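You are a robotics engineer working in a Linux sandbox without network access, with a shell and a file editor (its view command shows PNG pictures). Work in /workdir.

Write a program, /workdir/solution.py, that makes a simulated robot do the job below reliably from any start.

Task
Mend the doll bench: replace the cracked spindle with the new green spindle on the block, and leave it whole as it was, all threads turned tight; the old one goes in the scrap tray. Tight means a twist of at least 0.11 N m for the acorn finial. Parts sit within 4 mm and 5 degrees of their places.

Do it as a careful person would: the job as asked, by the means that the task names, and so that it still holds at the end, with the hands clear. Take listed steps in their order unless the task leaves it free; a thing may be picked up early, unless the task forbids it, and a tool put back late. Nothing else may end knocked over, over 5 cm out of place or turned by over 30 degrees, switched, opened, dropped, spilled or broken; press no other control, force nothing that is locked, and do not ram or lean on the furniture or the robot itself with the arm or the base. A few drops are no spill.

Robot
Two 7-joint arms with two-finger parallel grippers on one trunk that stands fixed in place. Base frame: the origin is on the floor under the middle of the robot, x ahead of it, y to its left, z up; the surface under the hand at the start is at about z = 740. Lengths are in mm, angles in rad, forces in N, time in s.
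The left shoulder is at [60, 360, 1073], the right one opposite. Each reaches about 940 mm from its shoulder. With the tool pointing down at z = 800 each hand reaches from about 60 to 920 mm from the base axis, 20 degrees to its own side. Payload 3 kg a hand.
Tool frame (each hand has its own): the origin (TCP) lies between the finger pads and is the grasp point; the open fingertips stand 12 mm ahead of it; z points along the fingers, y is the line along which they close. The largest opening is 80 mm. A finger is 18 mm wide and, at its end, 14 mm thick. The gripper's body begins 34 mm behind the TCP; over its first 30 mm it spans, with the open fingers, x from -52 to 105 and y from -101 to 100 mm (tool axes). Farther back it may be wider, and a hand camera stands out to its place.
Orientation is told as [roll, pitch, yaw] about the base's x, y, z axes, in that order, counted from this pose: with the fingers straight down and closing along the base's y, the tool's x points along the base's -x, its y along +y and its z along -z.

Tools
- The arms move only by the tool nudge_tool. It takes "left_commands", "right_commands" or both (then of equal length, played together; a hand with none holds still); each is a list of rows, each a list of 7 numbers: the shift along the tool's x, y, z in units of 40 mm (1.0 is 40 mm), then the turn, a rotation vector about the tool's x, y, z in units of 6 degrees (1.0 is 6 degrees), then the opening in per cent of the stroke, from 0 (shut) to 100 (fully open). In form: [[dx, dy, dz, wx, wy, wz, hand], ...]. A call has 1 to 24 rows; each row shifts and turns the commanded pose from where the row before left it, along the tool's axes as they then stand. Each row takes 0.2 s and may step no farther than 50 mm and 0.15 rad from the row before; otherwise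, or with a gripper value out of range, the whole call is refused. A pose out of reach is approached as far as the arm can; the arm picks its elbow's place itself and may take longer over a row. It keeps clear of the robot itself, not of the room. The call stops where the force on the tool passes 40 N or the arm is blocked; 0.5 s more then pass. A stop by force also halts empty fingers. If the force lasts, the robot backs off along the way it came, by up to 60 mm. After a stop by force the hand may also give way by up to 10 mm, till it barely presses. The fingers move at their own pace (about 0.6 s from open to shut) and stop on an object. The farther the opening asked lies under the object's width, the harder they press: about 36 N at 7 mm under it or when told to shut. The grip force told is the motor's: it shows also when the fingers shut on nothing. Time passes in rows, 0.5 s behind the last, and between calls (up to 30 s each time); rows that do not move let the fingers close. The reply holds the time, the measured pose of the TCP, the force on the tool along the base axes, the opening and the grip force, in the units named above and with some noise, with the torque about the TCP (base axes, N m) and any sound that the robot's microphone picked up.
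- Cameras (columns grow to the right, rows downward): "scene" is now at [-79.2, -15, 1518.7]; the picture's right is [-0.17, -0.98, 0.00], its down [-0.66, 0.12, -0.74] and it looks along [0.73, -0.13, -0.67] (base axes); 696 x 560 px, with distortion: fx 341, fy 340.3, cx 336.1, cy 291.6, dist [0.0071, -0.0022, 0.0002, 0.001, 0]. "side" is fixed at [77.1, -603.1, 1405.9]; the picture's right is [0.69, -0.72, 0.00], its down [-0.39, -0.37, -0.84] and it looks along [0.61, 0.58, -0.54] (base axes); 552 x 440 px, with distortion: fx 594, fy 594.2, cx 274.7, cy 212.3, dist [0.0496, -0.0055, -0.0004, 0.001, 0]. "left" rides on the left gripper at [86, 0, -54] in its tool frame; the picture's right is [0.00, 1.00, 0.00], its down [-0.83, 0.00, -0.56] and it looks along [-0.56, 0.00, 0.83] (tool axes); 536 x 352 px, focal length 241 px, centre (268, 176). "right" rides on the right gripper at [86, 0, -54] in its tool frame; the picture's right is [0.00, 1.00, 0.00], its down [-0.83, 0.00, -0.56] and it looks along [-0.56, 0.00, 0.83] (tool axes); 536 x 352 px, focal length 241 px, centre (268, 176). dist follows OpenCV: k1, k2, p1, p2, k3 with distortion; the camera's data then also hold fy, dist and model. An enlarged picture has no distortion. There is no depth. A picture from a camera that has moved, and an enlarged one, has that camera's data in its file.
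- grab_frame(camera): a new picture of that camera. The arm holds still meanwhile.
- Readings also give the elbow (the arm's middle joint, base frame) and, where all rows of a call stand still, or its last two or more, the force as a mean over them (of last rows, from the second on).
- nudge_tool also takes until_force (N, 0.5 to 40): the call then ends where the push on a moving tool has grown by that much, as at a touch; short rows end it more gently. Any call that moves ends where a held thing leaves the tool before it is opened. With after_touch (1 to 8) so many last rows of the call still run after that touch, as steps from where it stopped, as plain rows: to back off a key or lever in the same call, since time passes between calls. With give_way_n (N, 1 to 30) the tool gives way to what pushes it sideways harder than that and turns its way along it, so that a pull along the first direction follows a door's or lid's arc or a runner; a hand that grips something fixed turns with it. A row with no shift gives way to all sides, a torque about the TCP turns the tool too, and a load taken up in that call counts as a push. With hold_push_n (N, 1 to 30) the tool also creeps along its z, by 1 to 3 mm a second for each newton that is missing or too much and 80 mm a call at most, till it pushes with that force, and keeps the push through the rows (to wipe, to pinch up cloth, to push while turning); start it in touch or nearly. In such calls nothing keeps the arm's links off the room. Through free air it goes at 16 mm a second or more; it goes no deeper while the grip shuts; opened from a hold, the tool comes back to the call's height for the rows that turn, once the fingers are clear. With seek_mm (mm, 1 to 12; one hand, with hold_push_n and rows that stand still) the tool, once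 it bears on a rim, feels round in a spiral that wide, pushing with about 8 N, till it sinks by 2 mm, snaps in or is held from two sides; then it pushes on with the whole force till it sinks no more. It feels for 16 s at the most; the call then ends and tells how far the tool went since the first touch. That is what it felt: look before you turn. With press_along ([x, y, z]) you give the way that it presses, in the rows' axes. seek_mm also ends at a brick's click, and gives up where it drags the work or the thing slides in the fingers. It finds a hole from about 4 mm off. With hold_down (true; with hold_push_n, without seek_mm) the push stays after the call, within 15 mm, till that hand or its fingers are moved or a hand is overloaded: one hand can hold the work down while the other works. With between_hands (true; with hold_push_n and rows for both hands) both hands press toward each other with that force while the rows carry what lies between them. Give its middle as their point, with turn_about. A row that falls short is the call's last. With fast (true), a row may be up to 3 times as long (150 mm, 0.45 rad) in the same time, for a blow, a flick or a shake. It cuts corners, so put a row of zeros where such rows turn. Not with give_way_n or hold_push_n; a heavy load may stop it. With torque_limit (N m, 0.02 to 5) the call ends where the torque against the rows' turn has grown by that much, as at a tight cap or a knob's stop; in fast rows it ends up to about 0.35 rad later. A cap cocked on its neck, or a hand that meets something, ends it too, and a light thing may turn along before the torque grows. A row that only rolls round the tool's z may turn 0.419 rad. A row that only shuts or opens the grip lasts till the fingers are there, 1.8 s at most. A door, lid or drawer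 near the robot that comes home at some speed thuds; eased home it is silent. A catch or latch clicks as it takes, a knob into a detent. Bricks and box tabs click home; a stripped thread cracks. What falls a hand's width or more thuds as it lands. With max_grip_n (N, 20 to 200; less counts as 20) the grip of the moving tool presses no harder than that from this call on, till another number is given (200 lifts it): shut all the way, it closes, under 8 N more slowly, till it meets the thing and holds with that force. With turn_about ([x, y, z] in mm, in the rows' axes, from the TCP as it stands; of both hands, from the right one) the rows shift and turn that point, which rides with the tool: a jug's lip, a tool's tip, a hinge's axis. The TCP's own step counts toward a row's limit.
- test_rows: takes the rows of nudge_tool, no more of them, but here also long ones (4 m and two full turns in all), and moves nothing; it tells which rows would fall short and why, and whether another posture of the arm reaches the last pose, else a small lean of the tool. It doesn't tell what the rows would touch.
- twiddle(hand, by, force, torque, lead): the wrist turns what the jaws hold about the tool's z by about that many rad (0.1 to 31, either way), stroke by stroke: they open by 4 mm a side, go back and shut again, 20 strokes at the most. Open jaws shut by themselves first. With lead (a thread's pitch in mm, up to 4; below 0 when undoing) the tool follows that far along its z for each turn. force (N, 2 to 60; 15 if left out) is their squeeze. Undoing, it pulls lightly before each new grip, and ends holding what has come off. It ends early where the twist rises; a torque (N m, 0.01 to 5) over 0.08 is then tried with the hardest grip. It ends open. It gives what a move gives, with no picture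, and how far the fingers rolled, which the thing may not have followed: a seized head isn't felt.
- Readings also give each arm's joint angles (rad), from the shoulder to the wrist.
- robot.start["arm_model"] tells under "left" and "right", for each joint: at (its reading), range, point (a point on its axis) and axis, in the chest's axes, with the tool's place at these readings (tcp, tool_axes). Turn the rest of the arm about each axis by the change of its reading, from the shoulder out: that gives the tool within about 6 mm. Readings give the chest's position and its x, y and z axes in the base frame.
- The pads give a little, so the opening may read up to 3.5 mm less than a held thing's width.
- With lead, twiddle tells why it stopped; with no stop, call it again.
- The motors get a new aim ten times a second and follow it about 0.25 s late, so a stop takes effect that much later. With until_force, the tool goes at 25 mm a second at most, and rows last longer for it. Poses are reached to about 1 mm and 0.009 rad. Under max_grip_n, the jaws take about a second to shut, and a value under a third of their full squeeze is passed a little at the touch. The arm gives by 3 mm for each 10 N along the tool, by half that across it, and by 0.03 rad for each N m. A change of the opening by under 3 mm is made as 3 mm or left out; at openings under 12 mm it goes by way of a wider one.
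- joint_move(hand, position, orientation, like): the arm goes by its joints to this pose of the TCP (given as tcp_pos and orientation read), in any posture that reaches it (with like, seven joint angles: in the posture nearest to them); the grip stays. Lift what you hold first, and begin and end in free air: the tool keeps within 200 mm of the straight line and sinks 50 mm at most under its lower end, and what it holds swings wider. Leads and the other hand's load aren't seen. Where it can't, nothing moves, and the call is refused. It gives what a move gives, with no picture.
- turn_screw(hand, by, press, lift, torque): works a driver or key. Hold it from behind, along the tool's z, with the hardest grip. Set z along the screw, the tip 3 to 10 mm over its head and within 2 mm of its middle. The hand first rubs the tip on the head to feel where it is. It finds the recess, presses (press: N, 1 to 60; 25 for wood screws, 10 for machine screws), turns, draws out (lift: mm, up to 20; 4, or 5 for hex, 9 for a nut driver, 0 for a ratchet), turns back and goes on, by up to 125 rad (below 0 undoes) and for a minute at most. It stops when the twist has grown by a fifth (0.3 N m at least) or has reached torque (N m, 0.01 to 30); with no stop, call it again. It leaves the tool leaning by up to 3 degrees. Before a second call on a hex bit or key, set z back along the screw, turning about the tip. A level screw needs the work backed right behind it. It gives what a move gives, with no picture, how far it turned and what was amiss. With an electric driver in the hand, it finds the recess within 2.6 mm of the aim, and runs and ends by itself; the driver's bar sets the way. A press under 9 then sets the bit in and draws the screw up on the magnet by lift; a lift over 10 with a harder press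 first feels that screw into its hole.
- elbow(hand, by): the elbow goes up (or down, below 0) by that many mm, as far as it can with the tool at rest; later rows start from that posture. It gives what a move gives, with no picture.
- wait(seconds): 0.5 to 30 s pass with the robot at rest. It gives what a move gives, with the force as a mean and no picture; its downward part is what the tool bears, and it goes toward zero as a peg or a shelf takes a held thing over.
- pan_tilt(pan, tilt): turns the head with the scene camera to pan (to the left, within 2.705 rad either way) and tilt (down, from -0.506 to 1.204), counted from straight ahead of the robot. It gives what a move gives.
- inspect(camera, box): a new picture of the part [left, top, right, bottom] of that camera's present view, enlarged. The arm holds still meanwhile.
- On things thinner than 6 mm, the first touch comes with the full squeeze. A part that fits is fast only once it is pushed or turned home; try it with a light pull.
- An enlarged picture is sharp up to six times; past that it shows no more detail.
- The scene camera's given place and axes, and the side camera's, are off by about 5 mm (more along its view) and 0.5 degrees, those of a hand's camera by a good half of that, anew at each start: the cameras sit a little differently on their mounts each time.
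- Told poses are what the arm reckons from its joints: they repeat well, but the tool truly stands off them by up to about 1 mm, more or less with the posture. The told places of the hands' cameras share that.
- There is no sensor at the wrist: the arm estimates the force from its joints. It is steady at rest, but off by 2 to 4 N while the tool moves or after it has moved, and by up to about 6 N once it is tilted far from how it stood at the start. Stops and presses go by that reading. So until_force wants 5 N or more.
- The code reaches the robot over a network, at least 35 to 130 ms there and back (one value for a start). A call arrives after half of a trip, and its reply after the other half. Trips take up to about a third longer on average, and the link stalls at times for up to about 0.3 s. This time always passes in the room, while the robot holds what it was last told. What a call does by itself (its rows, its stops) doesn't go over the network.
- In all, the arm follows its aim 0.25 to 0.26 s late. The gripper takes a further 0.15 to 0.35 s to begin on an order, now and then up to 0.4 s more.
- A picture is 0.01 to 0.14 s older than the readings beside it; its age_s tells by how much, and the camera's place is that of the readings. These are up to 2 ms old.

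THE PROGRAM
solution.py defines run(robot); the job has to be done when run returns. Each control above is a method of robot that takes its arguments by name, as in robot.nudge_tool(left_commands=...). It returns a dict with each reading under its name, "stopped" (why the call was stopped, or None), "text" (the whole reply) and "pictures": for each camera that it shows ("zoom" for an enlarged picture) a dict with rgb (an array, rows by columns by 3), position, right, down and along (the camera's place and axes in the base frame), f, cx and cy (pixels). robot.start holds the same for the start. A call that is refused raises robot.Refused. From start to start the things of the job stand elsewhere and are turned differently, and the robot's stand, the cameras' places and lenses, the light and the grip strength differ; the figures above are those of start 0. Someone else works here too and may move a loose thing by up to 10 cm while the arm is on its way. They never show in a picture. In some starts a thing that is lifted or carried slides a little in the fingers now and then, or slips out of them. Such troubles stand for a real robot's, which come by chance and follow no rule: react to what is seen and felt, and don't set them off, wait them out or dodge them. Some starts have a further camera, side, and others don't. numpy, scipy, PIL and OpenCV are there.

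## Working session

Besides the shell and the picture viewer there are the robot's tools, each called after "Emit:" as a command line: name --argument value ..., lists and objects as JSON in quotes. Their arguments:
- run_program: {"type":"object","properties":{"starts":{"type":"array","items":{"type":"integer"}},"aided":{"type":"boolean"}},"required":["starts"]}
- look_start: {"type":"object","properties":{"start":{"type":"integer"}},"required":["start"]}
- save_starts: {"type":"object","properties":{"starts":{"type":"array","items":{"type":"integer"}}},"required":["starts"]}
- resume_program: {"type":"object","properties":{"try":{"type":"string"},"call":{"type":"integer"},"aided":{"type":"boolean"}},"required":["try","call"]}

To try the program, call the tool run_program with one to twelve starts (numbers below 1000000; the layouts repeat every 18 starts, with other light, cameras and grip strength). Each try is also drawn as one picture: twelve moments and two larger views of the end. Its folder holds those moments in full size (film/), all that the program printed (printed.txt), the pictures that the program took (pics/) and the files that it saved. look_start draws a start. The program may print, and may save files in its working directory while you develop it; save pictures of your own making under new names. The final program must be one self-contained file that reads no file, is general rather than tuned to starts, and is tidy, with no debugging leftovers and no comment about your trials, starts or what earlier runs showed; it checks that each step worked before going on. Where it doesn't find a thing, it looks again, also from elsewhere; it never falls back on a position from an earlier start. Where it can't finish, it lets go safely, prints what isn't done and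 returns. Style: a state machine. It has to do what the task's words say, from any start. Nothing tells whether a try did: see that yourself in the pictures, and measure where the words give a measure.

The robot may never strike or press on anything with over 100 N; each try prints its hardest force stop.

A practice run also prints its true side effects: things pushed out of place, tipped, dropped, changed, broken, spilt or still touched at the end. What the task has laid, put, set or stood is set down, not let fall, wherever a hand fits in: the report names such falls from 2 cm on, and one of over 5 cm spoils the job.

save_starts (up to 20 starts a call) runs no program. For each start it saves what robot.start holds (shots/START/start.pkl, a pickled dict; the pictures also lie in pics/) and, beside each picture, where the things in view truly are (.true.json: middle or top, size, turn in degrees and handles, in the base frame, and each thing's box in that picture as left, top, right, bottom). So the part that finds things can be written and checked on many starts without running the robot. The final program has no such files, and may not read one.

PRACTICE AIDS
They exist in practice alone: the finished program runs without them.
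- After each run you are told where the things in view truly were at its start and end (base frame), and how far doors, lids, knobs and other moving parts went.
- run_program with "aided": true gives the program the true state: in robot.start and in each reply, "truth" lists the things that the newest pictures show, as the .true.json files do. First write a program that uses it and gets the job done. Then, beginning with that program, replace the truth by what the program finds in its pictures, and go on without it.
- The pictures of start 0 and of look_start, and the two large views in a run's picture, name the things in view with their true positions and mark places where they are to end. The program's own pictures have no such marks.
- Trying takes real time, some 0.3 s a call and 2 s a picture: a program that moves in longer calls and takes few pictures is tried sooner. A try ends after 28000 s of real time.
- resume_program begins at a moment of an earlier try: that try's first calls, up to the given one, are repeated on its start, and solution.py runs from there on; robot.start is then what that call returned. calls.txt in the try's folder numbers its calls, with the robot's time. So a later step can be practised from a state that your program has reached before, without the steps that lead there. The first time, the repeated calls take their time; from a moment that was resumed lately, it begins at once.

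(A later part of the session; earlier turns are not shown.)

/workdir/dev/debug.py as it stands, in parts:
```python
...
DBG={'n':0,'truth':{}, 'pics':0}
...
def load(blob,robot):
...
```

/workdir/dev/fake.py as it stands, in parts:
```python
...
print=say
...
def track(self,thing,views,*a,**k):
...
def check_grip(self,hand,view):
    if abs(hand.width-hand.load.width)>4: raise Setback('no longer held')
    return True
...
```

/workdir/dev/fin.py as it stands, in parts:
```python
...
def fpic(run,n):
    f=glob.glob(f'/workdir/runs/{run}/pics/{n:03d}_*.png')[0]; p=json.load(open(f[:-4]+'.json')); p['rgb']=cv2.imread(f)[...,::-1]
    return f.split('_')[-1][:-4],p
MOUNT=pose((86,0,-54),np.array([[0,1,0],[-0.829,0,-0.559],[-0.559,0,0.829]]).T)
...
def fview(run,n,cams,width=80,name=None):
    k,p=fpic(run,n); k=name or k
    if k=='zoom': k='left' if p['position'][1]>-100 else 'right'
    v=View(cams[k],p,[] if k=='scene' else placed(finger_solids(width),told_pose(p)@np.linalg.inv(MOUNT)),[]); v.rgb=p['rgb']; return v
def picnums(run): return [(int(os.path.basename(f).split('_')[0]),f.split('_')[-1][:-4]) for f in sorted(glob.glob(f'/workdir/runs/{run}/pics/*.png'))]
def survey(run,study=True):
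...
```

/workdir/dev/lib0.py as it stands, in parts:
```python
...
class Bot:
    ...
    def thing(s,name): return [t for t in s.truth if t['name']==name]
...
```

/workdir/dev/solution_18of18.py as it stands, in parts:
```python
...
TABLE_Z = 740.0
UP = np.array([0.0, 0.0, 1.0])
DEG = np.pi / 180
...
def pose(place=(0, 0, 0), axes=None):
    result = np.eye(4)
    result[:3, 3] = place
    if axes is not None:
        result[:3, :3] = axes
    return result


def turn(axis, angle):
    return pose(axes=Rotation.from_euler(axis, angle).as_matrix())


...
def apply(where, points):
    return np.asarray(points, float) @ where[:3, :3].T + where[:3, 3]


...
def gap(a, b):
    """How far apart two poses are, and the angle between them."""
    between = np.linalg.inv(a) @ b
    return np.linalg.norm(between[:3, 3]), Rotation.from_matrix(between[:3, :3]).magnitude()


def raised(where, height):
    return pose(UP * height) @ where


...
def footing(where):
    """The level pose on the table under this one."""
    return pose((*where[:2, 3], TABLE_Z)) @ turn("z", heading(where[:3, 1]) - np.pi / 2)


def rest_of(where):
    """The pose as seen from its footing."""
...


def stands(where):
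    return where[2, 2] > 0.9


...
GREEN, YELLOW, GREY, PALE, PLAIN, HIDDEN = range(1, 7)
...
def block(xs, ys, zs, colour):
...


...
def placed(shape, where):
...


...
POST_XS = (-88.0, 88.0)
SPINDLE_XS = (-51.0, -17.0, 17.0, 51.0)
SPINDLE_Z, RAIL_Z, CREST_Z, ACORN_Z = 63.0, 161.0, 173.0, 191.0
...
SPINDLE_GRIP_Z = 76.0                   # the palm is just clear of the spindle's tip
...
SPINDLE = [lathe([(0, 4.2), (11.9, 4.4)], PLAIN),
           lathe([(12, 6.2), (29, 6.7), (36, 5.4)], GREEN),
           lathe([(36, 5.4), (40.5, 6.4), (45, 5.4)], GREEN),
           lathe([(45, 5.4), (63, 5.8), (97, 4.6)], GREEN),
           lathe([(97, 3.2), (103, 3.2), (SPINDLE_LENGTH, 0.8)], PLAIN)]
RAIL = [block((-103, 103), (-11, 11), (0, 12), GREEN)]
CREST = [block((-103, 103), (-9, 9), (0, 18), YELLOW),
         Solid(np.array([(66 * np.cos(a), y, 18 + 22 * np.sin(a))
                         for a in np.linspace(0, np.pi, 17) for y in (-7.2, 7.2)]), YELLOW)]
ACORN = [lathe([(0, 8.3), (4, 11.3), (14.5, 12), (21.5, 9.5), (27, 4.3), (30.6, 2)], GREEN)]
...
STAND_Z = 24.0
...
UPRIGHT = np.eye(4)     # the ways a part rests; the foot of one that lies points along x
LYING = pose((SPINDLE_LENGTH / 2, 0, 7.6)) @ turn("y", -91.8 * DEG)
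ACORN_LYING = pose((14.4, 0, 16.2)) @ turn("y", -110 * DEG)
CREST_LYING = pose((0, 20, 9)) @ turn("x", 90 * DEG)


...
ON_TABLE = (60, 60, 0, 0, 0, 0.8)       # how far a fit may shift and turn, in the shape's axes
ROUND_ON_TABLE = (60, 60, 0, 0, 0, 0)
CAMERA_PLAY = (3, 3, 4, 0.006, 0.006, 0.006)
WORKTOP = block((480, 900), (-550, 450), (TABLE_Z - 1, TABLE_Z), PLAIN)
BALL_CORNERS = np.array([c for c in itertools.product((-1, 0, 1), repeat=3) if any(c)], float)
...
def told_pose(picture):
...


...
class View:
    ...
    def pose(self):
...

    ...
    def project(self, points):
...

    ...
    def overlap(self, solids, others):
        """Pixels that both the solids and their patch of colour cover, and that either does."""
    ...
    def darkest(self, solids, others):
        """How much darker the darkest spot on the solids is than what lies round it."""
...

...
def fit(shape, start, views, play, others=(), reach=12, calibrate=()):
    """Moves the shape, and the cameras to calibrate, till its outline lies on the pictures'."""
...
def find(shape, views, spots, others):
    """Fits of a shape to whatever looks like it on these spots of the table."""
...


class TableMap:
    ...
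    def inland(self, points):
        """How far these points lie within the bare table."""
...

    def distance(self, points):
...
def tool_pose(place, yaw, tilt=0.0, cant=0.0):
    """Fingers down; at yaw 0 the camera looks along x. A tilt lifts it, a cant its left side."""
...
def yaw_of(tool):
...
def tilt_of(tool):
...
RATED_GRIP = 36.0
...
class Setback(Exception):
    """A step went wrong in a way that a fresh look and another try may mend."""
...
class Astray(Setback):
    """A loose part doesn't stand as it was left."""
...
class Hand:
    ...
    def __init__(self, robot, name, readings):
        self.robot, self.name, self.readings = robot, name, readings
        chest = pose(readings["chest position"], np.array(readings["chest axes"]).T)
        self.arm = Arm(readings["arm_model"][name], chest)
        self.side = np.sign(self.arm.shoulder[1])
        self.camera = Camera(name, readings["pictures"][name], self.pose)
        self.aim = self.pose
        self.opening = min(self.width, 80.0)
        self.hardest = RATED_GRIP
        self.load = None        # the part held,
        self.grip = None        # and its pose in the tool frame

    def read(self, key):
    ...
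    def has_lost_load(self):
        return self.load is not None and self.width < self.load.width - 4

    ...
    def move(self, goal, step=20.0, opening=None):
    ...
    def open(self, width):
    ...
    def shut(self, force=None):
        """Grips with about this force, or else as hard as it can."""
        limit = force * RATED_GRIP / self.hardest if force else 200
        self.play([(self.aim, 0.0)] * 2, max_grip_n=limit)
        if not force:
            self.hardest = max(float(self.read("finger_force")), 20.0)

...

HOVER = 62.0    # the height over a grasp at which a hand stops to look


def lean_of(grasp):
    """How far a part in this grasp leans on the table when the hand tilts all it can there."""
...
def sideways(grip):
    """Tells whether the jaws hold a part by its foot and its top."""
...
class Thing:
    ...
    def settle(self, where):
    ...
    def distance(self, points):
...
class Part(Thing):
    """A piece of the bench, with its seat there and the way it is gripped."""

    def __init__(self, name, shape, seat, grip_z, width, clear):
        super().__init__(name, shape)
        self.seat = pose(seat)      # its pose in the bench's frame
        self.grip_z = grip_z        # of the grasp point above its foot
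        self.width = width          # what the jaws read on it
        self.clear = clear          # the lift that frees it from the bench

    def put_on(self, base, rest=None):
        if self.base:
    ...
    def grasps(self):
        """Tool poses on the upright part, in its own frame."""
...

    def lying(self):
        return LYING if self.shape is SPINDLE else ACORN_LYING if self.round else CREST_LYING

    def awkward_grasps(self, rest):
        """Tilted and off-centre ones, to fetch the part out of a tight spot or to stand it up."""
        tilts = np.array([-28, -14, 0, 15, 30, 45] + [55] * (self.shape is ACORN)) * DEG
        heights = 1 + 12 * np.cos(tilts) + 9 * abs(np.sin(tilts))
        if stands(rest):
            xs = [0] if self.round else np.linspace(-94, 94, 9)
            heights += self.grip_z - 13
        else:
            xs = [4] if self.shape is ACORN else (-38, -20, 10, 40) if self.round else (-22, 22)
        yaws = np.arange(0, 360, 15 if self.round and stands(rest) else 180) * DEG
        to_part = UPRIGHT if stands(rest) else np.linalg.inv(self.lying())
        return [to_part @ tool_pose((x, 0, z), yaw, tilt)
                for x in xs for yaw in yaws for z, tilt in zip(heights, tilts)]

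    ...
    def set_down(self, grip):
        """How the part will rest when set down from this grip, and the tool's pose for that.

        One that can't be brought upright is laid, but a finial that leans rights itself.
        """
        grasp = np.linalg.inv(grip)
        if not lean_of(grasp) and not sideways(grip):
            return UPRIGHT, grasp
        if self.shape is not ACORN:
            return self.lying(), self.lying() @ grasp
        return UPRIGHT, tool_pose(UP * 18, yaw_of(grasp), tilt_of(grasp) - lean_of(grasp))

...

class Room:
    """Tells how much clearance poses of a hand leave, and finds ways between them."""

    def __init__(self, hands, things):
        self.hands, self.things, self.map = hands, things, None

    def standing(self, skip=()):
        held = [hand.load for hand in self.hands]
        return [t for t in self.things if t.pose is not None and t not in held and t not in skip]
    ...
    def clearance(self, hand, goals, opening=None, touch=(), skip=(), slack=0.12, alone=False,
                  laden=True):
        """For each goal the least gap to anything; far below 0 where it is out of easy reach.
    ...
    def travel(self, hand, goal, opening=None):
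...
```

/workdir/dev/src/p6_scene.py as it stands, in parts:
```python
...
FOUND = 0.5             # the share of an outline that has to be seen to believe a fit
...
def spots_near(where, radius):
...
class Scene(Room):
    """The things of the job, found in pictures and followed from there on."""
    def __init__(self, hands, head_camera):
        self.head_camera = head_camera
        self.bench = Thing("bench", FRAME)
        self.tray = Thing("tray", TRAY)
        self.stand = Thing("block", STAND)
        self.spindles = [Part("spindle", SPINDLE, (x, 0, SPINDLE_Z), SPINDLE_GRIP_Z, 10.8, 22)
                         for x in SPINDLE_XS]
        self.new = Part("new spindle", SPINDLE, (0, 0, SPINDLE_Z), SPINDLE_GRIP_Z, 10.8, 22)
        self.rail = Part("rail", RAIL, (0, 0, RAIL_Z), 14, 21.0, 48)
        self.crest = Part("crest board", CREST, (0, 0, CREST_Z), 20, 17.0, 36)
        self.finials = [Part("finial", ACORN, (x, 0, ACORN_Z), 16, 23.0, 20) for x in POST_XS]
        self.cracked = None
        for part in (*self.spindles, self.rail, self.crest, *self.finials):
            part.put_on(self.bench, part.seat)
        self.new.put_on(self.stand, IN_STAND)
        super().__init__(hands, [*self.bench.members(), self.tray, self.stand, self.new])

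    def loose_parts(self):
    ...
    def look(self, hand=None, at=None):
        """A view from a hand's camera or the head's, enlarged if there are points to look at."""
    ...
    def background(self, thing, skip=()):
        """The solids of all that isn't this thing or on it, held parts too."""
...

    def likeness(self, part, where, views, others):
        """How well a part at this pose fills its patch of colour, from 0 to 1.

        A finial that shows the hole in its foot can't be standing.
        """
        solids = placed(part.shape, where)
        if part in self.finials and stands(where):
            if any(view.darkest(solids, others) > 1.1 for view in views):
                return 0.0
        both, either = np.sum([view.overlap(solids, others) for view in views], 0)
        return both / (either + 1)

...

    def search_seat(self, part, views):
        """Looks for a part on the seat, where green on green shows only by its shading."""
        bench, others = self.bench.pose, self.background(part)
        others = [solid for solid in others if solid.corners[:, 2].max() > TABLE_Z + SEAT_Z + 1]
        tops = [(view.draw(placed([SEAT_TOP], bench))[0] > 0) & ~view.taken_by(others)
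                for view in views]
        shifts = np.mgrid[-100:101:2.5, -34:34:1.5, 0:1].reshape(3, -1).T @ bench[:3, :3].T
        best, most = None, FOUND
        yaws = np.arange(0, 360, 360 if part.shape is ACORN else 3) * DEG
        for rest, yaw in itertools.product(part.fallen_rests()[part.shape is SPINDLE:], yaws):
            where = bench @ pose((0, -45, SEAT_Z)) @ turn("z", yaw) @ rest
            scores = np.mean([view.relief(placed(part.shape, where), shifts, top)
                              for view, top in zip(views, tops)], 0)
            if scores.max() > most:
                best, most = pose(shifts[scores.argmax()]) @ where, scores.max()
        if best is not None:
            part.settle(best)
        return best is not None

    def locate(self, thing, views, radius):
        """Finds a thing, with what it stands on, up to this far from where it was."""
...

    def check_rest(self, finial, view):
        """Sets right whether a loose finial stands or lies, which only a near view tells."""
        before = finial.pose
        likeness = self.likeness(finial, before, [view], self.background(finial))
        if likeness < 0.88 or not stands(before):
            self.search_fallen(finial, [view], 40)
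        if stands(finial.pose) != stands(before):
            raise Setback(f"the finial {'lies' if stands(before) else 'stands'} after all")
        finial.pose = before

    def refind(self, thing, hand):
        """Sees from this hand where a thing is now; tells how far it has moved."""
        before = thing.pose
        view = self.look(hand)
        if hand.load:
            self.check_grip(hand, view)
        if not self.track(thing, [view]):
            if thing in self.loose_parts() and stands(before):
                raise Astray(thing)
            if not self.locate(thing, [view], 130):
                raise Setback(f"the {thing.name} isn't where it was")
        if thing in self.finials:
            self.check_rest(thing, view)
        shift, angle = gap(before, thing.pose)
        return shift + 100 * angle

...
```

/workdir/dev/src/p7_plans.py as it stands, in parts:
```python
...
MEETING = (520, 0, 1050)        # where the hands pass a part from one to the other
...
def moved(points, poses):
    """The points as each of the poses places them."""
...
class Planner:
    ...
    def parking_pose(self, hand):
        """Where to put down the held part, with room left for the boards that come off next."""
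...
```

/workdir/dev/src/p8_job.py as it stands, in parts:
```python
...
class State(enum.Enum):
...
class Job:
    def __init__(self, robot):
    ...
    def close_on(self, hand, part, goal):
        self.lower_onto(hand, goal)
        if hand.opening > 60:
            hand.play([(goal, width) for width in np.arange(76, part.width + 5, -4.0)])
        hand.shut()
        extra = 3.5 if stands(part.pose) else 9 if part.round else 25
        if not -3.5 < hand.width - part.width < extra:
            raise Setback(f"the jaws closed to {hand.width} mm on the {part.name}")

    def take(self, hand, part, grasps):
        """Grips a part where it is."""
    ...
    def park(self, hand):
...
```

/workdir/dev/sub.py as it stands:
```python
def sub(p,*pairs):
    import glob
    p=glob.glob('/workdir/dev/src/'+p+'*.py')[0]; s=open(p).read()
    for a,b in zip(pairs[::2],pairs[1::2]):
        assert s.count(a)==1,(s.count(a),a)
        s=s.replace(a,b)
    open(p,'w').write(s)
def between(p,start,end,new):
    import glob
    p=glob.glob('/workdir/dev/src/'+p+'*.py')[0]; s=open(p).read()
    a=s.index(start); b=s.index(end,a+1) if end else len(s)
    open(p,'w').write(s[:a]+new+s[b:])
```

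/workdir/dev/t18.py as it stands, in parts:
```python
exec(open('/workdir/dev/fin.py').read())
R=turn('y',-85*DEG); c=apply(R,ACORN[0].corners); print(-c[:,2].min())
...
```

```bash
cd /workdir && cp -r dev/src dev/src_bak_0050 && python3 - <<'E'
exec(open('dev/sub.py').read())
sub('p1','''ACORN_LYING = pose((14.4, 0, 16.2)) @ turn("y", -110 * DEG)
CREST_LYING = pose((0, 20, 9)) @ turn("x", 90 * DEG)
''','''ON_BELLY = pose((14.8, 0, 11)) @ turn("y", -85 * DEG)
ON_TIP = pose((14.4, 0, 16.2)) @ turn("y", -110 * DEG)
ON_FACE = pose((0, 20, 9)) @ turn("x", 90 * DEG)
ON_EDGE = pose((0, 6, 11)) @ turn("x", 90 * DEG)
''')
sub('p4','''        self.hardest = RATED_GRIP
''','''        self.hardest = RATED_GRIP
        self.shut_width = 0.0   # at which the jaws last came to a stop
''',
'''self.width < self.load.width - 4''','''self.width < min(self.load.width, self.shut_width) - 4''',
'''max_grip_n=limit)
''','''max_grip_n=limit)
        self.shut_width = self.width
''')
sub('p5','''HOVER = 62.0    # the height over a grasp at which a hand stops to look
''','''HOVER = 62.0            # the height over a grasp at which a hand stops to look
RIGHTING = 28 * DEG     # a finial that leans less than this drops onto its foot
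''',
'''    def __init__(self, name, shape, seat, grip_z, width, clear):
        super().__init__(name, shape)
''','''    def __init__(self, name, shape, lyings, seat, grip_z, width, clear):
        super().__init__(name, shape)
        self.lyings = lyings        # how it may rest when it has fallen over
''',
'''        self.clear = clear          # the lift that frees it from the bench
''','''        self.clear = clear          # the lift that frees it from the bench
        self.misjudged = 0          # how often its rest was, since it was last touched
''',
'''    def lying(self):
        return LYING if self.shape is SPINDLE else ACORN_LYING if self.round else CREST_LYING
''','''    def underside(self, rest):
        """The pose, in its own frame, of what the part bears on when it rests about like this."""
        rests = [UPRIGHT, *self.lyings]
        return np.linalg.inv(min(rests, key=lambda each: abs(each[2, 2] - rest[2, 2])))
''',
'''        to_part = UPRIGHT if stands(rest) else np.linalg.inv(self.lying())
        return [to_part @ tool_pose((x, 0, z), yaw, tilt)
''','''        return [self.underside(rest) @ tool_pose((x, 0, z), yaw, tilt)
''',
'''        to_part = UPRIGHT if stands(rest) else np.linalg.inv(self.lying())
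        return [to_part @ tool_pose((x, 0, 17), yaw * DEG, tilt * DEG)
''','''        return [self.underside(rest) @ tool_pose((x, 0, 17), yaw * DEG, tilt * DEG)
''')
between('p5','''        One that can't be brought upright is laid''','''class Room:''','''        One that the hand can't bring upright is laid.
        """
        grasp = np.linalg.inv(grip)
        lean = np.pi / 2 if sideways(grip) else lean_of(grasp)
        if not lean:
            return UPRIGHT, grasp
        if self.shape is ACORN and abs(lean) < RIGHTING:
            return UPRIGHT, tool_pose(UP * 16, yaw_of(grasp), tilt_of(grasp) - lean)
        rest = min(self.lyings, key=lambda each: abs(lean_of(each @ grasp)))
        return rest, rest @ grasp

    def fallen_rests(self):
        yaws = np.arange(0, 360, 45 if self.shape is ACORN else 360) * DEG
        return [UPRIGHT] + [turn("z", yaw) @ rest for rest in self.lyings for yaw in yaws]


''')
between('p6','''        self.spindles = [Part(''','''        self.cracked = None''','''        self.new, *self.spindles = (
            Part("new spindle", SPINDLE, [LYING], (x, 0, SPINDLE_Z), SPINDLE_GRIP_Z, 10.8, 22)
            for x in (0, *SPINDLE_XS))
        self.rail = Part("rail", RAIL, [ON_EDGE], (0, 0, RAIL_Z), 14, 21.0, 48)
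        self.crest = Part("crest board", CREST, [ON_FACE], (0, 0, CREST_Z), 20, 17.0, 36)
        self.finials = [Part("finial", ACORN, [ON_BELLY, ON_TIP], (x, 0, ACORN_Z), 16, 23.0, 20)
                        for x in POST_XS]
''')
sub('p6','''        self.new, *self.spindles = (
            Part("new spindle", SPINDLE, [LYING], (x, 0, SPINDLE_Z), SPINDLE_GRIP_Z, 10.8, 22)
            for x in (0, *SPINDLE_XS))
''','''        self.new, *self.spindles = (
            Part("spindle", SPINDLE, [LYING], (x, 0, SPINDLE_Z), SPINDLE_GRIP_Z, 10.8, 22)
            for x in (0, *SPINDLE_XS))
        self.new.name = "new spindle"
''')
E
grep -n "sideways\|take(" dev/src/p8_job.py; sed -n 1,200p dev/fake.py | cut -c1-220
```

```text
49:    """Tells whether this hand would hold a part sideways, with its top toward the other hand."""
50:    return sideways(grip) and hand.side * grip[1, 2] < 0
324:    def take(self, hand, part, grasps):
346:                self.take(hand, part, grasps)
352:        """Passes a board that is held sideways to the other hand, and returns that hand."""
381:        self.take(hand, part, grasps)
702:            self.take(hand, part, part.grasps())
722:            self.take(hand, part, part.grasps())
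"""fake.py seed0 count mode[none|move|slip] [layout] [v]: planner-only runs"""
exec(open('/workdir/dev/off.py').read())
import time,copy,traceback,collections
def layout_blob(k):
    f=f'/tmp/layout{k}.pkl'
    run=[os.path.basename(r) for r in sorted(glob.glob('/workdir/runs/0[2345][1579]_start10*')) if r[-13:-10] in('027','039','041','045','051') and int(r[-4:])%18==k][-1]; n=int([l.split()[4] for l in open(f'/workdir/run
    job=state(run,n); sc=job.scene
    if os.path.exists(f): sc.map=pickle.load(open(f,'rb'))
    else:
        j2=state(run,n); vs=[rec_view(run,int(v[-8:-4]),j2)[0] for v in sorted(glob.glob(f'/workdir/runs/{run}/v*.pkl')) if int(v[-8:-4])<=n]
        sc.map=TableMap(vs[:-1],sc.solids()); pickle.dump(sc.map,open(f,'wb'))
    ref=Scene(job.hands,None)
    for t,r in zip(sc.things,ref.things):
        for a in ('grip_z','width','clear','round'):
            if hasattr(r,a): setattr(t,a,getattr(r,a))
    job.plan=Planner(sc,job.worker,job.holder); job.state=State.TURN_BENCH
    for h in job.hands: h.hardest=36.
    return job
W={}
def say(*a):
    line=' '.join(map(str,a)); W['log'].append(line)
    if W['v']: builtins.print(line)
print=say
def setpose(h,P,w,f=0):
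    rd=h.readings; rd[h.name+'_tcp_pos']=P[:3,3].copy(); rd[h.name+'_orientation']=Rotation.from_matrix(P[:3,:3]*(-1,1,-1)).as_euler('xyz')
    rd[h.name+'_joint angles']=h.arm.solve(P[None])[0][0]; rd[h.name+'_gripper_width']=w; rd[h.name+'_wrist_force']=[0,0,f]; rd[h.name+'_finger_force']=36
def free(c,margin=4):
    sc=W['job'].scene; pts=apply(c.pose,skin(c.whole()))
    return sc.distance(pts,c.members()).min()>margin and sc.map.inland(pts).min()>10 and (c is sc.bench or sc.distance(pts+45*UP,c.members()).min()>margin)
def play(self,steps,**o):
    job=W['job']; sc=job.scene; rng=W['rng']; W['rows']+=len(steps); W['calls']+=1
    P=np.array([s[0] for s in steps]); sl=self.arm.solve(P)[1]
    for a,b in zip([self.aim]+list(P),P):
        g=gap(a,b); rv=Rotation.from_matrix((np.linalg.inv(a)@b)[:3,:3]).as_rotvec()
        if g[0]>50 or g[1]>(0.419 if np.hypot(*rv[:2])<1e-4 and g[0]<1e-3 else 0.15): say('BAD step',g,where())
    if sl.min()<-0.0: say('BAD reach',self.name,round(sl.min(),2),P[sl.argmin()][:3,3].round(),where())
    if where().split('<')[0] not in ('travel',):
        near=[t for t in sc.standing() if t.distance(P[:,:3,3]).min()<22]
        near+=[m for t in near for m in (t.base or t).members()]
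        c=sc.clearance(self,P,min(steps[-1][1] or self.width,80),touch=near,slack=-2,laden=False,skip=[t for t in near if t.shape is SPINDLE and t.distance(P[:,:3,3]).min()<5])
        if c.min()<-5: say('BAD room',self.name,round(c.min()),P[c.argmin()][:3,3].round(),where())
    if self.load and W['mode']=='slip' and W['left'] and steps[-1][1]==0 and where().split('<')[0] in('travel','take_off','pick_up','build') and (len(steps)>4 or 'take_off' not in where()) and rng.random()<0.05:
        k=rng.integers(len(P)); part=self.load; keep=part.pose
        for _ in range(200):
            rests=part.fallen_rests(); rest=rests[-1] if part.shape is SPINDLE else rests[rng.integers(len(rests))]
            yaw=rng.uniform(0,6.3) if part.round else heading((P[k]@self.grip)[:3,0])+rng.normal()*.2
            part.pose=pose((*(P[k][:2,3]+rng.normal(size=2)*(25+_/2)),TABLE_Z))@turn('z',yaw)@rest
            if free(part,2): break
        W['fallen'][id(part)]=part.pose; say('SLIP',part.name,job.state.name,part.pose[:3,3].round(),'stands' if stands(part.pose) else 'lies'); part.pose=keep
        W['left']-=1; self.aim=P[k]; setpose(self,P[k],0); return 'slipped'
    self.aim,self.opening=steps[-1]; w=self.opening
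    if 'hold_push_n' in o and self.load is sc.new: self.aim=at_height(self.aim,TABLE_Z+SPINDLE_Z+75)
    if w<1:
        ps=[t for t in sc.things if isinstance(t,Part) and id(t) not in W['fallen']]
        for o_ in job.hands:
            if o_ is not self and o_.load: o_.load.pose=o_.aim@o_.grip
        t=self.load if self.load in ps else min(ps,key=lambda t:t.distance(self.aim[:3,3]))
        w=t.width if t is self.load or t.distance(self.aim[:3,3])<15 else 0
    setpose(self,self.aim,w,o.get('hold_push_n',0))
    return 'torque' if 'torque_limit' in o else None
def where():
    fs=[f.name for f in traceback.extract_stack() if f.name not in('where','play','follow','go','move','reach','<module>','run','one','<lambda>','sink','push')]
    return '<'.join(fs[::-1][:3])
Hand.play=play
Hand.call=lambda self,c,**k:None
Hand.lift_elbow=lambda self:None
class V:
    def __init__(s,h): s.camera=h and h.camera
Scene.look=lambda self,hand=None,at=None:V(hand)
def track(self,thing,views,*a,**k):
    rng=W['rng']; s=2 if thing is self.tray else .5
    c=thing.base if thing.base is self.stand else thing
    job=W['job']
    if W['mode']=='move' and W['left'] and c.base is None and not(c is self.bench and job.held_at) and where().split('<')[2] in('approach','scrap','hold','fit_part') and rng.random()<(.04 if c is self.bench else .12):
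        P=c.pose
        for _ in range(50):
            c.settle(pose(level(rng.uniform(0,6.3))*rng.uniform(30,100))@P)
            if free(c) and all((c.distance(h.balls_now()[0])-h.balls_now()[1]).min()>0 for h in self.hands): W['left']-=1; say('MOVE',c.name,job.state.name,where(),P[:2,3].round(),c.pose[:2,3].round()); break
        else: c.settle(P)
    if thing.base is None and not(thing is self.bench and job.held_at):
        foot,rest=footing(thing.pose),rest_of(thing.pose)
        thing.settle(foot@pose((*rng.normal(size=2)*s,0))@turn('z',rng.normal()*s*.3*DEG)@rest)
    return True
Scene.track=track
def check_grip(self,hand,view):
    if abs(hand.width-hand.load.width)>4: raise Setback('no longer held')
    return True
Scene.check_rest=lambda *a:None
Scene.check_grip=check_grip
def on_bench(self,part,view): return part.rest if part.base is self.bench else None
Scene.on_bench=on_bench
def misfit(part,seen,wanted): return 0 if seen is not None else np.inf
def watch(self): self.stand_by(); return V(self.holder)
Job.watch=watch
def search_fallen(self,part,views,radius):
    if id(part) in W['fallen']: part.settle(W['fallen'].pop(id(part)))
    return True
Scene.search_fallen=search_fallen
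_hf=Job.has_fallen_home
def has_fallen_home(self,part,views): self.watch(); return False
Job.has_fallen_home=has_fallen_home
_TM=TableMap
def one(k,seed,mode,v=False):
    global TableMap
    TableMap=_TM; job=layout_blob(k); m=job.scene.map; TableMap=lambda *a:m
    W.update(job=job,rng=np.random.default_rng(seed),log=[],v=v,mode=mode,left=1,fallen={},rows=0,calls=0)
    for h in job.hands: setpose(h,h.aim,h.width)
    job.scene.track(job.scene.tray,[]) if mode=='none' else None
    t=time.process_time()
    try: job.run()
    except Exception: say('CRASH',' | '.join(l.strip() for l in traceback.format_exc().split('\n') if l.strip(' ~^'))[-400:])
    g=gap(job.bench.pose,job.first_pose)
    return W['log'],time.process_time()-t,g
if __name__=='__main__':
    s0,n,mode=int(sys.argv[1]),int(sys.argv[2]),sys.argv[3]
    for seed in range(s0,s0+n):
        log,t,g=one(seed%18,seed,mode,'v' in sys.argv)
        ok=log[-1].startswith('The bench'); c=collections.Counter(re.sub(r'Trying to [^:]*:','!!',l) for l in log[:len(log)-ok])
        builtins.print(seed,'L%d'%(seed%18),'OK' if ok else 'FAIL',f"{t:.0f}s rows{W['rows']} home{g[0]:.0f}/{g[1]/DEG:.0f}",' ; '.join(f'{k}x{n}' if n>1 else k for k,n in c.items())[:900],flush=True)
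    if 'v' in sys.argv: cv2.imwrite('/workdir/pics/show.png',plan_image(W['job'],k=.7))
```

```bash
cd /workdir && python3 - <<'E'
exec(open('dev/sub.py').read())
between('p6','''    def likeness(self''','''    def search_seat(self''','''    def likeness(self, part, where, support, views, others):
        """How well a part at this pose fills its patch of colour and its outline, from 0 to 1.

        A finial that shows the hole in its foot can't be standing.
        """
        solids = placed(part.shape, where)
        if part in self.finials and stands(where):
            if any(view.darkest(solids, others) > 1.1 for view in views):
                return 0.0
        both, either = np.sum([view.overlap(solids, others) for view in views], 0)
        return 0.7 * both / (either + 1) + 0.3 * support

    def search_fallen(self, part, views, radius, least=FOUND):
        """Looks for a part that may stand or lie on the table or the block."""
        spots = spots_near(part.pose, radius)
        spots = spots[self.map.inland(spots) > 0]
        floors = STAND_Z * (self.stand.distance(spots) < 1)
        best, most = None, least
        for floor, rest in itertools.product(np.unique(floors), part.fallen_rests()):
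            shape = placed(part.shape, raised(rest, floor))
            others = self.background(part, [self.stand] if floor else [])
            for result in find(shape, views, spots[floors == floor], others):
                where = result.pose @ raised(rest, floor)
                score = self.likeness(part, where, result.support, views, others)
                if score > most + 0.01:
                    best, most = where, score
        if best is not None:
            part.settle(best)
        return best is not None

''')
between('p6','''    def check_rest(self''','''        shift, angle = gap(before, thing.pose)''','''    def track_propped(self, board, view):
        """Fits a board that has come to rest with an end on something; tells whether it has."""
        foot, rest = footing(board.pose), rest_of(board.pose)
        result = fit(placed(board.shape, rest), foot, [view], PROPPED, self.background(board), 30)
        lowest = apply(result.pose @ rest, board.skin)[:, 2].min()
        found = result.support > 0.6 and gap(foot, result.pose)[0] < 35 and lowest > TABLE_Z - 4
        if found:
            board.settle(result.pose @ rest)
        return found

    def check_rest(self, part, view):
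        """Follows a loose part in a near view, which tells best how it stands or lies.

        Each change of mind about that takes a clearer case than the one before.
        """
        there = self.track(part, [view]) or not part.round and self.track_propped(part, view)
        if there and part not in self.finials:
            return
        before, others = part.pose, self.background(part)
        support = fit(part.shape, before, [view], np.zeros(6), others, 3).support
        least = max(self.likeness(part, before, support, [view], others) * there, 0.7)
        least += 0.02 + 0.03 * part.misjudged
        if least < 0.97 and self.search_fallen(part, [view], 40, least):
            if not there or part.pose[:3, 2] @ before[:3, 2] < 0.95:
                part.misjudged += 1
                raise Setback(f"the {part.name} rests otherwise than it seemed")
            part.settle(before)
        if not there:
            raise Astray(part)

    def refind(self, thing, hand):
        """Sees from this hand where a thing is now; tells how far it has moved."""
        before = thing.pose
        view = self.look(hand)
        if hand.load:
            self.check_grip(hand, view)
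        if thing in self.loose_parts() and thing is not self.cracked:
            self.check_rest(thing, view)
        elif not (self.track(thing, [view]) or self.locate(thing, [view], 130)):
            raise Setback(f"the {thing.name} isn't where it was")
''')
sub('p2','''ROUND_ON_TABLE = (60, 60, 0, 0, 0, 0)
''','''ROUND_ON_TABLE = (60, 60, 0, 0, 0, 0)
PROPPED = (60, 60, 30, 0, 0.2, 0.8)
''')
sub('p8','''        hand.shut()
        extra = 3.5 if stands(part.pose) else 9 if part.round else 25
        if not -3.5 < hand.width - part.width < extra:
''','''        hand.shut()
        part.misjudged = 0
        less, more = (3.5, 3.5) if stands(part.pose) else (3.5, 9) if part.round else (13, 25)
        if not -less < hand.width - part.width < more:
''')
s=open('dev/fake.py').read()
s=s.replace("for a in ('grip_z','width','clear','round'):","for a in ('grip_z','width','clear','round','lyings','misjudged'):").replace("h.hardest=36.","h.hardest=36.; h.shut_width=0")
open('dev/fake.py','w').write(s)
E
cat > dev/t19.py <<'E'
# check_rest on every recorded near view of a standing finial
exec(open('/workdir/dev/fin.py').read())
from multiprocessing import Pool
def one(run):
    sc,views,cams=survey(run); sc.new.put_on(None); sc.new.pose=None; sc.bench.settle(pose((0,0,0))); out=[]
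    f=sc.finials[0]; f.put_on(None)
    for n,k in picnums(run):
        if k in('left','right') and n:
            _,p=fpic(run,n); T=told_pose(p)@np.linalg.inv(MOUNT)
            if abs(T[2,3]-817.8)<1.3 and abs(tilt_of(T))<0.05:
                v=fview(run,n,cams,40); f.pose=pose((*T[:2,3],740)); f.misjudged=0
                px=v.project(T[:3,3]*(1,1,0)+(0,0,755)).astype(int); g=v.match[GREEN]>0.5
                lab,_=ndimage.label(g); l=lab[px[1],px[0]]
                if not l or not 600<(lab==l).sum()<2500: continue
                try: sc.check_rest(f,v); r='ok'
                except Setback as e: r=type(e).__name__+f' {f.pose[2,2]:.2f}'
                s=fit(ACORN,f.pose,[v],np.zeros(6),[],3).support
                out.append((n,r,round(sc.likeness(f,f.pose,s,[v],[]),2)))
    return run,out
with Pool(4) as p:
    for run,out in p.imap(one,[os.path.basename(r) for r in sorted(glob.glob('/workdir/runs/06[678]_*'))]):
        ok=[l for n,r,l in out if r=='ok']
        print(run[-4:],len(ok),min(ok,default=0),[o for o in out if o[1]!='ok'][:5],end=' | ')
E
time python3 dev/t19.py
```

```text
1040 4 0.98 [] | 1041 3 0.96 [] | 1042 4 0.97 [] | 1043 2 0.98 [] | 1044 3 0.96 [] | 1045 4 0.98 [] | 1046 4 0.98 [] | 1047 4 0.98 [] | 1048 3 0.99 [] | 1049 3 0.95 [] | 1050 4 0.99 [] | 1051 3 0.98 [] | 1052 3 0.95 [] | 1053 3 0.99 [] | 1054 3 0.98 [] | 1055 1 0.99 [] | 1056 4 0.98 [] | 1057 3 0.98 [] | 1058 4 0.96 [] | 1059 4 0.97 [] | 1060 0 0 [] | 1061 4 0.95 [] | 1062 2 0.97 [] | 1063 1 0.99 [] | 1064 3 0.98 [] | 1065 3 0.97 [] | 1066 2 0.98 [] | 1067 3 0.98 [] | 1068 4 0.98 [] | 1069 1 0.98 [(399, 'Setback 0.09', np.float64(0.97)), (423, 'Setback 0.09', np.float64(0.97)), (453, 'Setback 0.09', np.float64(0.97)), (475, 'Setback 0.09', np.float64(0.97)), (520, 'Setback 0.09',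 np.float64(0.98))] | 
real	1m52.861s
user	3m29.410s
sys	0m4.388s
```

```bash
cd /workdir && cat dev/f.sh; cat >> dev/t14.py <<'E'
print('----')
for n in (222,250,274,304):
    sc.rail.pose=pose((553.6,-297.4,740))@turn('z',-41.9*DEG)
    sc.check_rest(sc.rail,fview(run,n,cams,38)); print(apply(sc.rail.pose,(0,0,6)),sc.rail.pose[2,0]); 
    print(sc.track(sc.rail,[fview(run,n,cams,38)]),sc.track(sc.rail,far,8),apply(sc.rail.pose,(0,0,6)))
E
sed -i 's/^for vs,nm in (.*$/for vs,nm in ():/' dev/t14.py; python3 dev/t14.py | tail -9; sed -i 's/^Scene.check_rest=lambda \*a:None/Scene.check_rest=lambda self,part,view:self.track(part,[view])/' dev/fake.py; sed -i "s/if f.name not in('where',/if f.name not in('check_rest','where',/" dev/fake.py; nproc; (dev/f.sh 0 18 none; dev/f.sh 100 54 slip) > /dev/null 2>&1; grep -c OK /tmp/f_none.txt /tmp/f_slip.txt; grep -v " OK" /tmp/f_none.txt /tmp/f_slip.txt | cut -c1-500; grep "finial" /tmp/f_slip.txt | cut -c1-200
```

```text
#!/bin/bash
# f.sh seed0 count mode
export OMP_NUM_THREADS=1 OPENBLAS_NUM_THREADS=1; cd /workdir; h=$(($2/2))
python3 dev/fake.py $1 $h $3 > /tmp/f1.txt 2>&1 &  python3 dev/fake.py $(($1+h)) $h $3 > /tmp/f2.txt 2>&1; wait; cat /tmp/f1.txt /tmp/f2.txt > /tmp/f_$3.txt
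----
[ 552.18 -296.05  762.37] 0.12092874350583552
True True [ 551.99 -298.3   762.37]
[ 551.75 -295.86  762.75] 0.12449394420768227
True True [ 551.92 -298.3   762.75]
[ 551.99 -295.79  762.51] 0.12151885391047457
True True [ 551.96 -298.3   762.51]
[ 551.66 -295.81  762.56] 0.12352376747792117
True True [ 551.96 -298.31  762.56]
2
Still running in the background as job /tmp/bash_jobs.1000/1ad776b29bd7 (pid 11773).
```

```bash
cd /workdir && cat dev/build.py | cut -c1-200; ls runs/064_start2068/s*.bin; grep -v "^  " runs/064_start2068/log.txt | head -30 | cut -c1-120; tail -25 dev/debug.py | cut -c1-200
```

```text
"""build.py [final] [stop=state] [resume=run:call] [exp=file]"""
import sys,glob,base64
src=''.join(open(f).read() for f in sorted(glob.glob('/workdir/dev/src/p*.py')))
a=dict((x.split('=')+[''])[:2] for x in sys.argv[1:])
if 'final' not in a:
    src+='\nSTOP_AT=%r\nRESUME=None\nEXPERIMENT=None\n'%a.get('stop')
    src+='MAXREC=%s\n'%a.get('rec',99)
    if 'resume' in a:
        run,n=a['resume'].split(':'); src+='RESUME=(%d,%r)\n'%(int(n),base64.b64encode(open(f'/workdir/runs/{run}/s{int(n):04d}.bin','rb').read()).decode())
    src+=open('/workdir/dev/debug.py').read()
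    if 'exp' in a: src+=open(a['exp']).read()
open('/workdir/solution.py','w').write(src)
compile(src,'solution.py','exec')
runs/064_start2068/s0000.bin
runs/064_start2068/s0005.bin
runs/064_start2068/s0016.bin
runs/064_start2068/s0027.bin
runs/064_start2068/s0080.bin
runs/064_start2068/s0121.bin
runs/064_start2068/s0136.bin
runs/064_start2068/s0151.bin
runs/064_start2068/s0170.bin
runs/064_start2068/s0191.bin
runs/064_start2068/s0218.bin
runs/064_start2068/s0220.bin
runs/064_start2068/s0244.bin
runs/064_start2068/s0246.bin
runs/064_start2068/s0268.bin
runs/064_start2068/s0270.bin
runs/064_start2068/s0289.bin
runs/064_start2068/s0291.bin
runs/064_start2068/s0309.bin
runs/064_start2068/s0327.bin
runs/064_start2068/s0348.bin
runs/064_start2068/s0368.bin
runs/064_start2068/s0399.bin
runs/064_start2068/s0419.bin
runs/064_start2068/s0438.bin
runs/064_start2068/s0440.bin
runs/064_start2068/s0535.bin
runs/064_start2068/s0545.bin
runs/064_start2068/s0562.bin
== survey after call 0 t=0.0 cpu=0
== study after call 5 t=4.0 cpu=5
== turn_bench after call 16 t=26.1 cpu=6
== take_apart after call 27 t=45.1 cpu=7
== take_apart after call 80 t=176.3 cpu=9
== take_apart after call 121 t=281.8 cpu=11
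== take_apart after call 136 t=304.2 cpu=12
== take_apart after call 151 t=326.9 cpu=13
== pull after call 151 t=326.9 cpu=13
== scrap after call 170 t=354.8 cpu=13
== scrap after call 191 t=384.8 cpu=13
== build after call 191 t=384.8 cpu=13
== check_fit after call 218 t=423.4 cpu=14
== build after call 220 t=423.4 cpu=14
== check_fit after call 244 t=453.4 cpu=15
== build after call 246 t=453.4 cpu=15
== check_fit after call 268 t=480.1 cpu=16
== build after call 270 t=480.1 cpu=16
== check_fit after call 289 t=507.3 cpu=16
== build after call 291 t=507.3 cpu=17
== retrieve after call 291 t=507.3 cpu=17
== recover after call 309 t=534.1 cpu=18
== retrieve after call 327 t=553.2 cpu=19
Trying to fetch a part that has gone astray: the finial doesn't stand as it was left.
== recover after call 348 t=587.7 cpu=20
== retrieve after call 368 t=608.4 cpu=21
== recover after call 399 t=651.8 cpu=22
== retrieve after call 419 t=675.3 cpu=23
== build after call 419 t=675.3 cpu=23
== check_fit after call 438 t=701.0 cpu=23
    for t in job.scene.things:
        t.__dict__.pop('opening',None); t.round=bool(t.round)
    return job
def wrap(name):
    f=getattr(Job,name)
    def g(self):
        print(f"== {name} after call {DBG['n']} t={self.worker.readings['time_s']} cpu={time.process_time():.0f}")
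        open(f"s{DBG['n']:04d}.bin",'wb').write(dump(self))
        DBG[name]=DBG.get(name,0)+1
        if name==STOP_AT or DBG.get('recover',0)>MAXREC: raise KeyboardInterrupt
        return f(self)
    setattr(Job,name,g)
for st in State:
    if st is not State.DONE: wrap(st.name.lower())
def run(robot):
    try:
        if RESUME:
            job=load(base64.b64decode(RESUME[1]),robot); DBG['n']=RESUME[0]
            for h in job.hands: h.aim=h.pose; h.__dict__.setdefault('hardest',36.0)
        else: job=Job(robot)
        if EXPERIMENT: EXPERIMENT(job)
        else: job.run()
    except KeyboardInterrupt: pass
    except Exception:
        print('ERR T',' | '.join(l.strip() for l in traceback.format_exc().split('\n') if l.strip(' ~^'))[-450:])
```

```bash
tail -n +15 /tmp/bash_jobs.1000/1ad776b29bd7/stdout | cut -c1-330 | sed 's/the right hand was stopped: slipped/sl/' | head -24
```

```text
/tmp/f_none.txt:18
/tmp/f_slip.txt:53
/tmp/f_slip.txt:153 L9 FAIL 10s rows852 home93/48 SLIP finial TAKE_APART [ 651. -181.  751.] lies ; !! sl. ; !! neither hand can get at the finial.x5 ; Not done: take off the finials, the crest board and the rail; pull out the cracked spindle; lay the cracked spindle in the tray; fit the new spin
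112 L4 OK 22s rows2904 home1/0 SLIP finial TAKE_APART [ 656. -212.  756.] lies ; !! sl.
116 L8 OK 19s rows2796 home1/0 SLIP finial TAKE_APART [ 532. -254.  756.] lies ; !! sl.
119 L11 OK 19s rows2851 home1/0 SLIP finial BUILD [ 611. -406.  756.] lies ; !! sl.
120 L12 OK 16s rows2679 home1/0 SLIP finial TAKE_APART [ 801. -481.  751.] lies ; !! sl.
121 L13 OK 22s rows2924 home1/0 SLIP finial TAKE_APART [783. -86. 756.] lies ; !! sl.
122 L14 OK 17s rows2726 home1/0 SLIP finial TAKE_APART [ 817. -509.  756.] lies ; !! sl.
127 L1 OK 23s rows2863 home1/0 SLIP finial TAKE_APART [ 646. -237.  751.] lies ; !! sl. ; !! neither hand can get at the finial.
130 L4 OK 22s rows2958 home1/0 SLIP finial TAKE_APART [ 715. -187.  756.] lies ; !! sl. ; !! neither hand can get at the finial.
142 L16 OK 18s rows2705 home1/0 SLIP finial BUILD [ 546. -468.  756.] lies ; !! sl.
145 L1 OK 18s rows2777 home0/0 SLIP finial TAKE_APART [ 434. -256.  751.] lies ; !! sl.
150 L6 OK 18s rows2857 home1/0 SLIP finial BUILD [ 503. -361.  756.] lies ; !! sl.
151 L7 OK 17s rows2718 home1/0 SLIP finial TAKE_APART [ 669. -340.  756.] lies ; !! sl.
153 L9 FAIL 10s rows852 home93/48 SLIP finial TAKE_APART [ 651. -181.  751.] lies ; !! sl. ; !! neither hand can get at the finial.x5 ; Not done: take off the finials,
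```

```bash
cd /workdir && cat > dev/x9.py <<'E'

def settle(job,part):
    job.lost=part; job.state=State.RECOVER; job.interrupted=State.DONE; job.run()
    print('ODD now',part.name,part.pose[:3,3].round(1),part.pose[2,:3].round(2))
def EXPERIMENT(job):
    DBG['job']=job; sc=job.scene; ref=Scene(job.hands,None); w,h=job.worker,job.holder
    for t,r in zip(sc.things,ref.things):
        for a in ('lyings','misjudged'):
            if hasattr(r,a): setattr(t,a,getattr(r,a))
    for e in job.hands: e.shut_width=0
    job.rest(h); rail=sc.rail
    job.take(w,rail,rail.grasps()); w.move(raised(w.aim,60),8)
    ws=[sc.stand.pose@pose((62,0,27))@turn('z',a*DEG)@pose((88,0,0))@turn('z',b) for a in range(-100,101,20) for b in (0,np.pi)]
    gs=[x@np.linalg.inv(w.grip) for x in ws]
    k=int(np.argmax(sc.clearance(w,[raised(g,-15) for g in gs],40,touch=[sc.stand],slack=0.3)))
    sc.travel(w,raised(gs[k],40)); w.move(gs[k],6); w.open(45); w.load=None; rail.pose=footing(ws[k]); w.move(raised(w.aim,70))
    settle(job,rail)
    job.take(w,rail,rail.grasps()); print('ODD took',rail.pose[:3,3].round(1),rail.pose[2,:3].round(2)); w.move(raised(w.aim,25),5)
    sc.travel(w,tool_pose(MEETING,0)); print('ODD grip',sc.check_grip(w,sc.look(w)),w.grip[:3,3]); job.rest(h)
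    w.move(tool_pose(MEETING,0,0,-w.side*45*DEG),15); where=w.aim@w.grip
    c=[turn('z',a)@np.linalg.inv(ON_EDGE)@tool_pose((x,0,13),y) for a in (0,np.pi) for y in (0,np.pi) for x in (82,)]
    g=min(c,key=lambda g:gap(where@g,tool_pose(MEETING,0,0,w.side*45*DEG))[1])
    sc.travel(h,where@g@pose(-80*UP),50); h.move(where@g,10); h.shut(); w.load=None; h.load=rail
    h.grip=np.linalg.inv(g if c[0] is g or c[1] is g else turn('z',np.pi)@g)
    w.open(60); w.move(w.aim@pose(-80*UP),10); job.rest(w); h.move(tool_pose(MEETING,0),15)
    try: job.park(h)
    except Setback as e: print('ODD',e)
    print('ODD laid',rail.pose[:3,3].round(1),rail.pose[2,:3].round(2)); rail.pose=footing(rail.pose)
    settle(job,rail)
    for i,(t0,t1) in enumerate(((-28,46),(45,-29),(-28,55),(55,-29))):
        f=sc.finials[i%2]; job.rest(h)
        gs=[g for g in f.awkward_grasps(f.pose) if abs(tilt_of(g)-t0*DEG)<0.01]
        try:
            job.take(w,f,gs); w.move(raised(w.aim,40),8)
            where=job.plan.parking_pose(w); T=where@f.set_down(w.grip)[1]
            T=tool_pose((*T[:2,3],TABLE_Z+20),yaw_of(T),t1*DEG); sc.travel(w,raised(T,40)); w.move(T,8); w.open(45); w.move(raised(w.aim,70))
            w.load=None; f.pose=footing(T)
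        except Setback as e: print('ODD',e)
        if w.load: job.park(w)
        else: settle(job,f)
    job.state=State.PULL; job.run()
E
python3 dev/build.py resume=064_start2068:151 exp=dev/x9.py
```

```text
(no output)
```

Emit:
resume_program --try "064_start2068" --call 151

```text
start 2068: the program ran to its end; ended at 1561 s after 1120 calls; force stops 0; side effects: doll rail on the floor; picture: runs/069_start2068/film.png
truly, at the start (base frame, mm): doll bench seat middle [799.0, -245.0, 841.0], turned -106.0 degrees; green spindle middle [845.0, -205.0, 857.0], turned -106.0 degrees; green spindle middle [835.0, -237.0, 857.0], turned -106.0 degrees; green spindle middle [524.0, -326.0, 806.0], turned -94.0 degrees; green spindle middle [817.0, -303.0, 857.0], turned -106.0 degrees; spindle rail middle [831.0, -254.0, 907.0], turned -106.0 degrees; yellow crest board middle [831.0, -254.0, 933.0], turned -106.0 degrees; acorn finial middle [854.0, -169.0, 946.0], turned -106.0 degrees; acorn finial middle [807.0, -338.0, 946.0], turned -106.0 degrees; cracked spindle middle [826.0, -270.0, 857.0], turned -106.0 degrees; doll scrap top [591.0, 26.0, 744.0], turned 151.0 degrees; block middle [522.0, -354.0, 752.0], turned -94.0 degrees; scrap tray middle [591.0, 26.0, 756.0], turned 151.0 degrees
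truly, at the end (base frame, mm): doll bench seat middle [680.0, -147.0, 841.0], turned -179.0 degrees; green spindle middle [731.0, -179.0, 857.0], turned -179.0 degrees; green spindle middle [697.0, -179.0, 857.0], turned -179.0 degrees; green spindle middle [524.0, -326.0, 806.0], turned -94.0 degrees; green spindle middle [629.0, -180.0, 857.0], turned -179.0 degrees; spindle rail middle [177.0, -395.0, 11.0], turned -24.0 degrees; yellow crest board middle [678.0, -480.0, 760.0], turned 180.0 degrees; acorn finial middle [760.0, -319.0, 756.0], turned 140.0 degrees; acorn finial middle [619.0, -319.0, 756.0], turned 94.0 degrees; cracked spindle middle [663.0, -179.0, 857.0], turned -179.0 degrees; doll scrap top [591.0, 26.0, 744.0], turned 151.0 degrees; block middle [522.0, -354.0, 752.0], turned -94.0 degrees
Trying to find out how things stand: the rail isn't to be seen.
Trying to find out how things stand: the rail isn't to be seen.
Trying to find out how things stand: the rail isn't to be seen.
Trying to find out how things stand: the rail isn't to be seen.
Trying to find out how things stand: the rail isn't to be seen.
Trying to find out how things stand: the rail isn't to be seen.
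Trying to find out how things stand: the rail isn't to be seen.
Trying to find out how things stand: the rail isn't to be seen.
Trying to find out how things stand: the rail isn't to be seen.
Trying to find out how things stand: the rail isn't to be seen.
Trying to find out how things stand: the rail isn't to be seen.
Trying to find out how things stand: the rail isn't to be seen.
Trying to find out how things stand: the rail isn't to be seen.
Trying to find out how things stand: the rail isn't to be seen.
Trying to find out how things stand: the rail isn't to be seen.
Trying to find out how things stand: the rail isn't to be seen.
Trying to find out how things stand: the rail isn't to be seen.
Trying to find out how things stand: the rail isn't to be seen.
Trying to find out how things stand: the rail isn't to be seen.
Trying to find out how things stand: the rail isn't to be seen.
Not done: take the hands away
ERR T w.move(raised(w.aim,25),5) | File "solution.py", line 1903, in take | grasp = self.approach(hand, part, grasps, part.opening(grasps[0])) | File "solution.py", line 1883, in approach | if scene.refind(self.bench if on_bench else part, hand) < leeway: | File "solution.py", line 1245, in refind | self.check_rest(thing, view) | File "solution.py", line 1236, in check_rest | raise Astray(part) | <run_path>.Astray: the rail doesn't stand as it was left
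```

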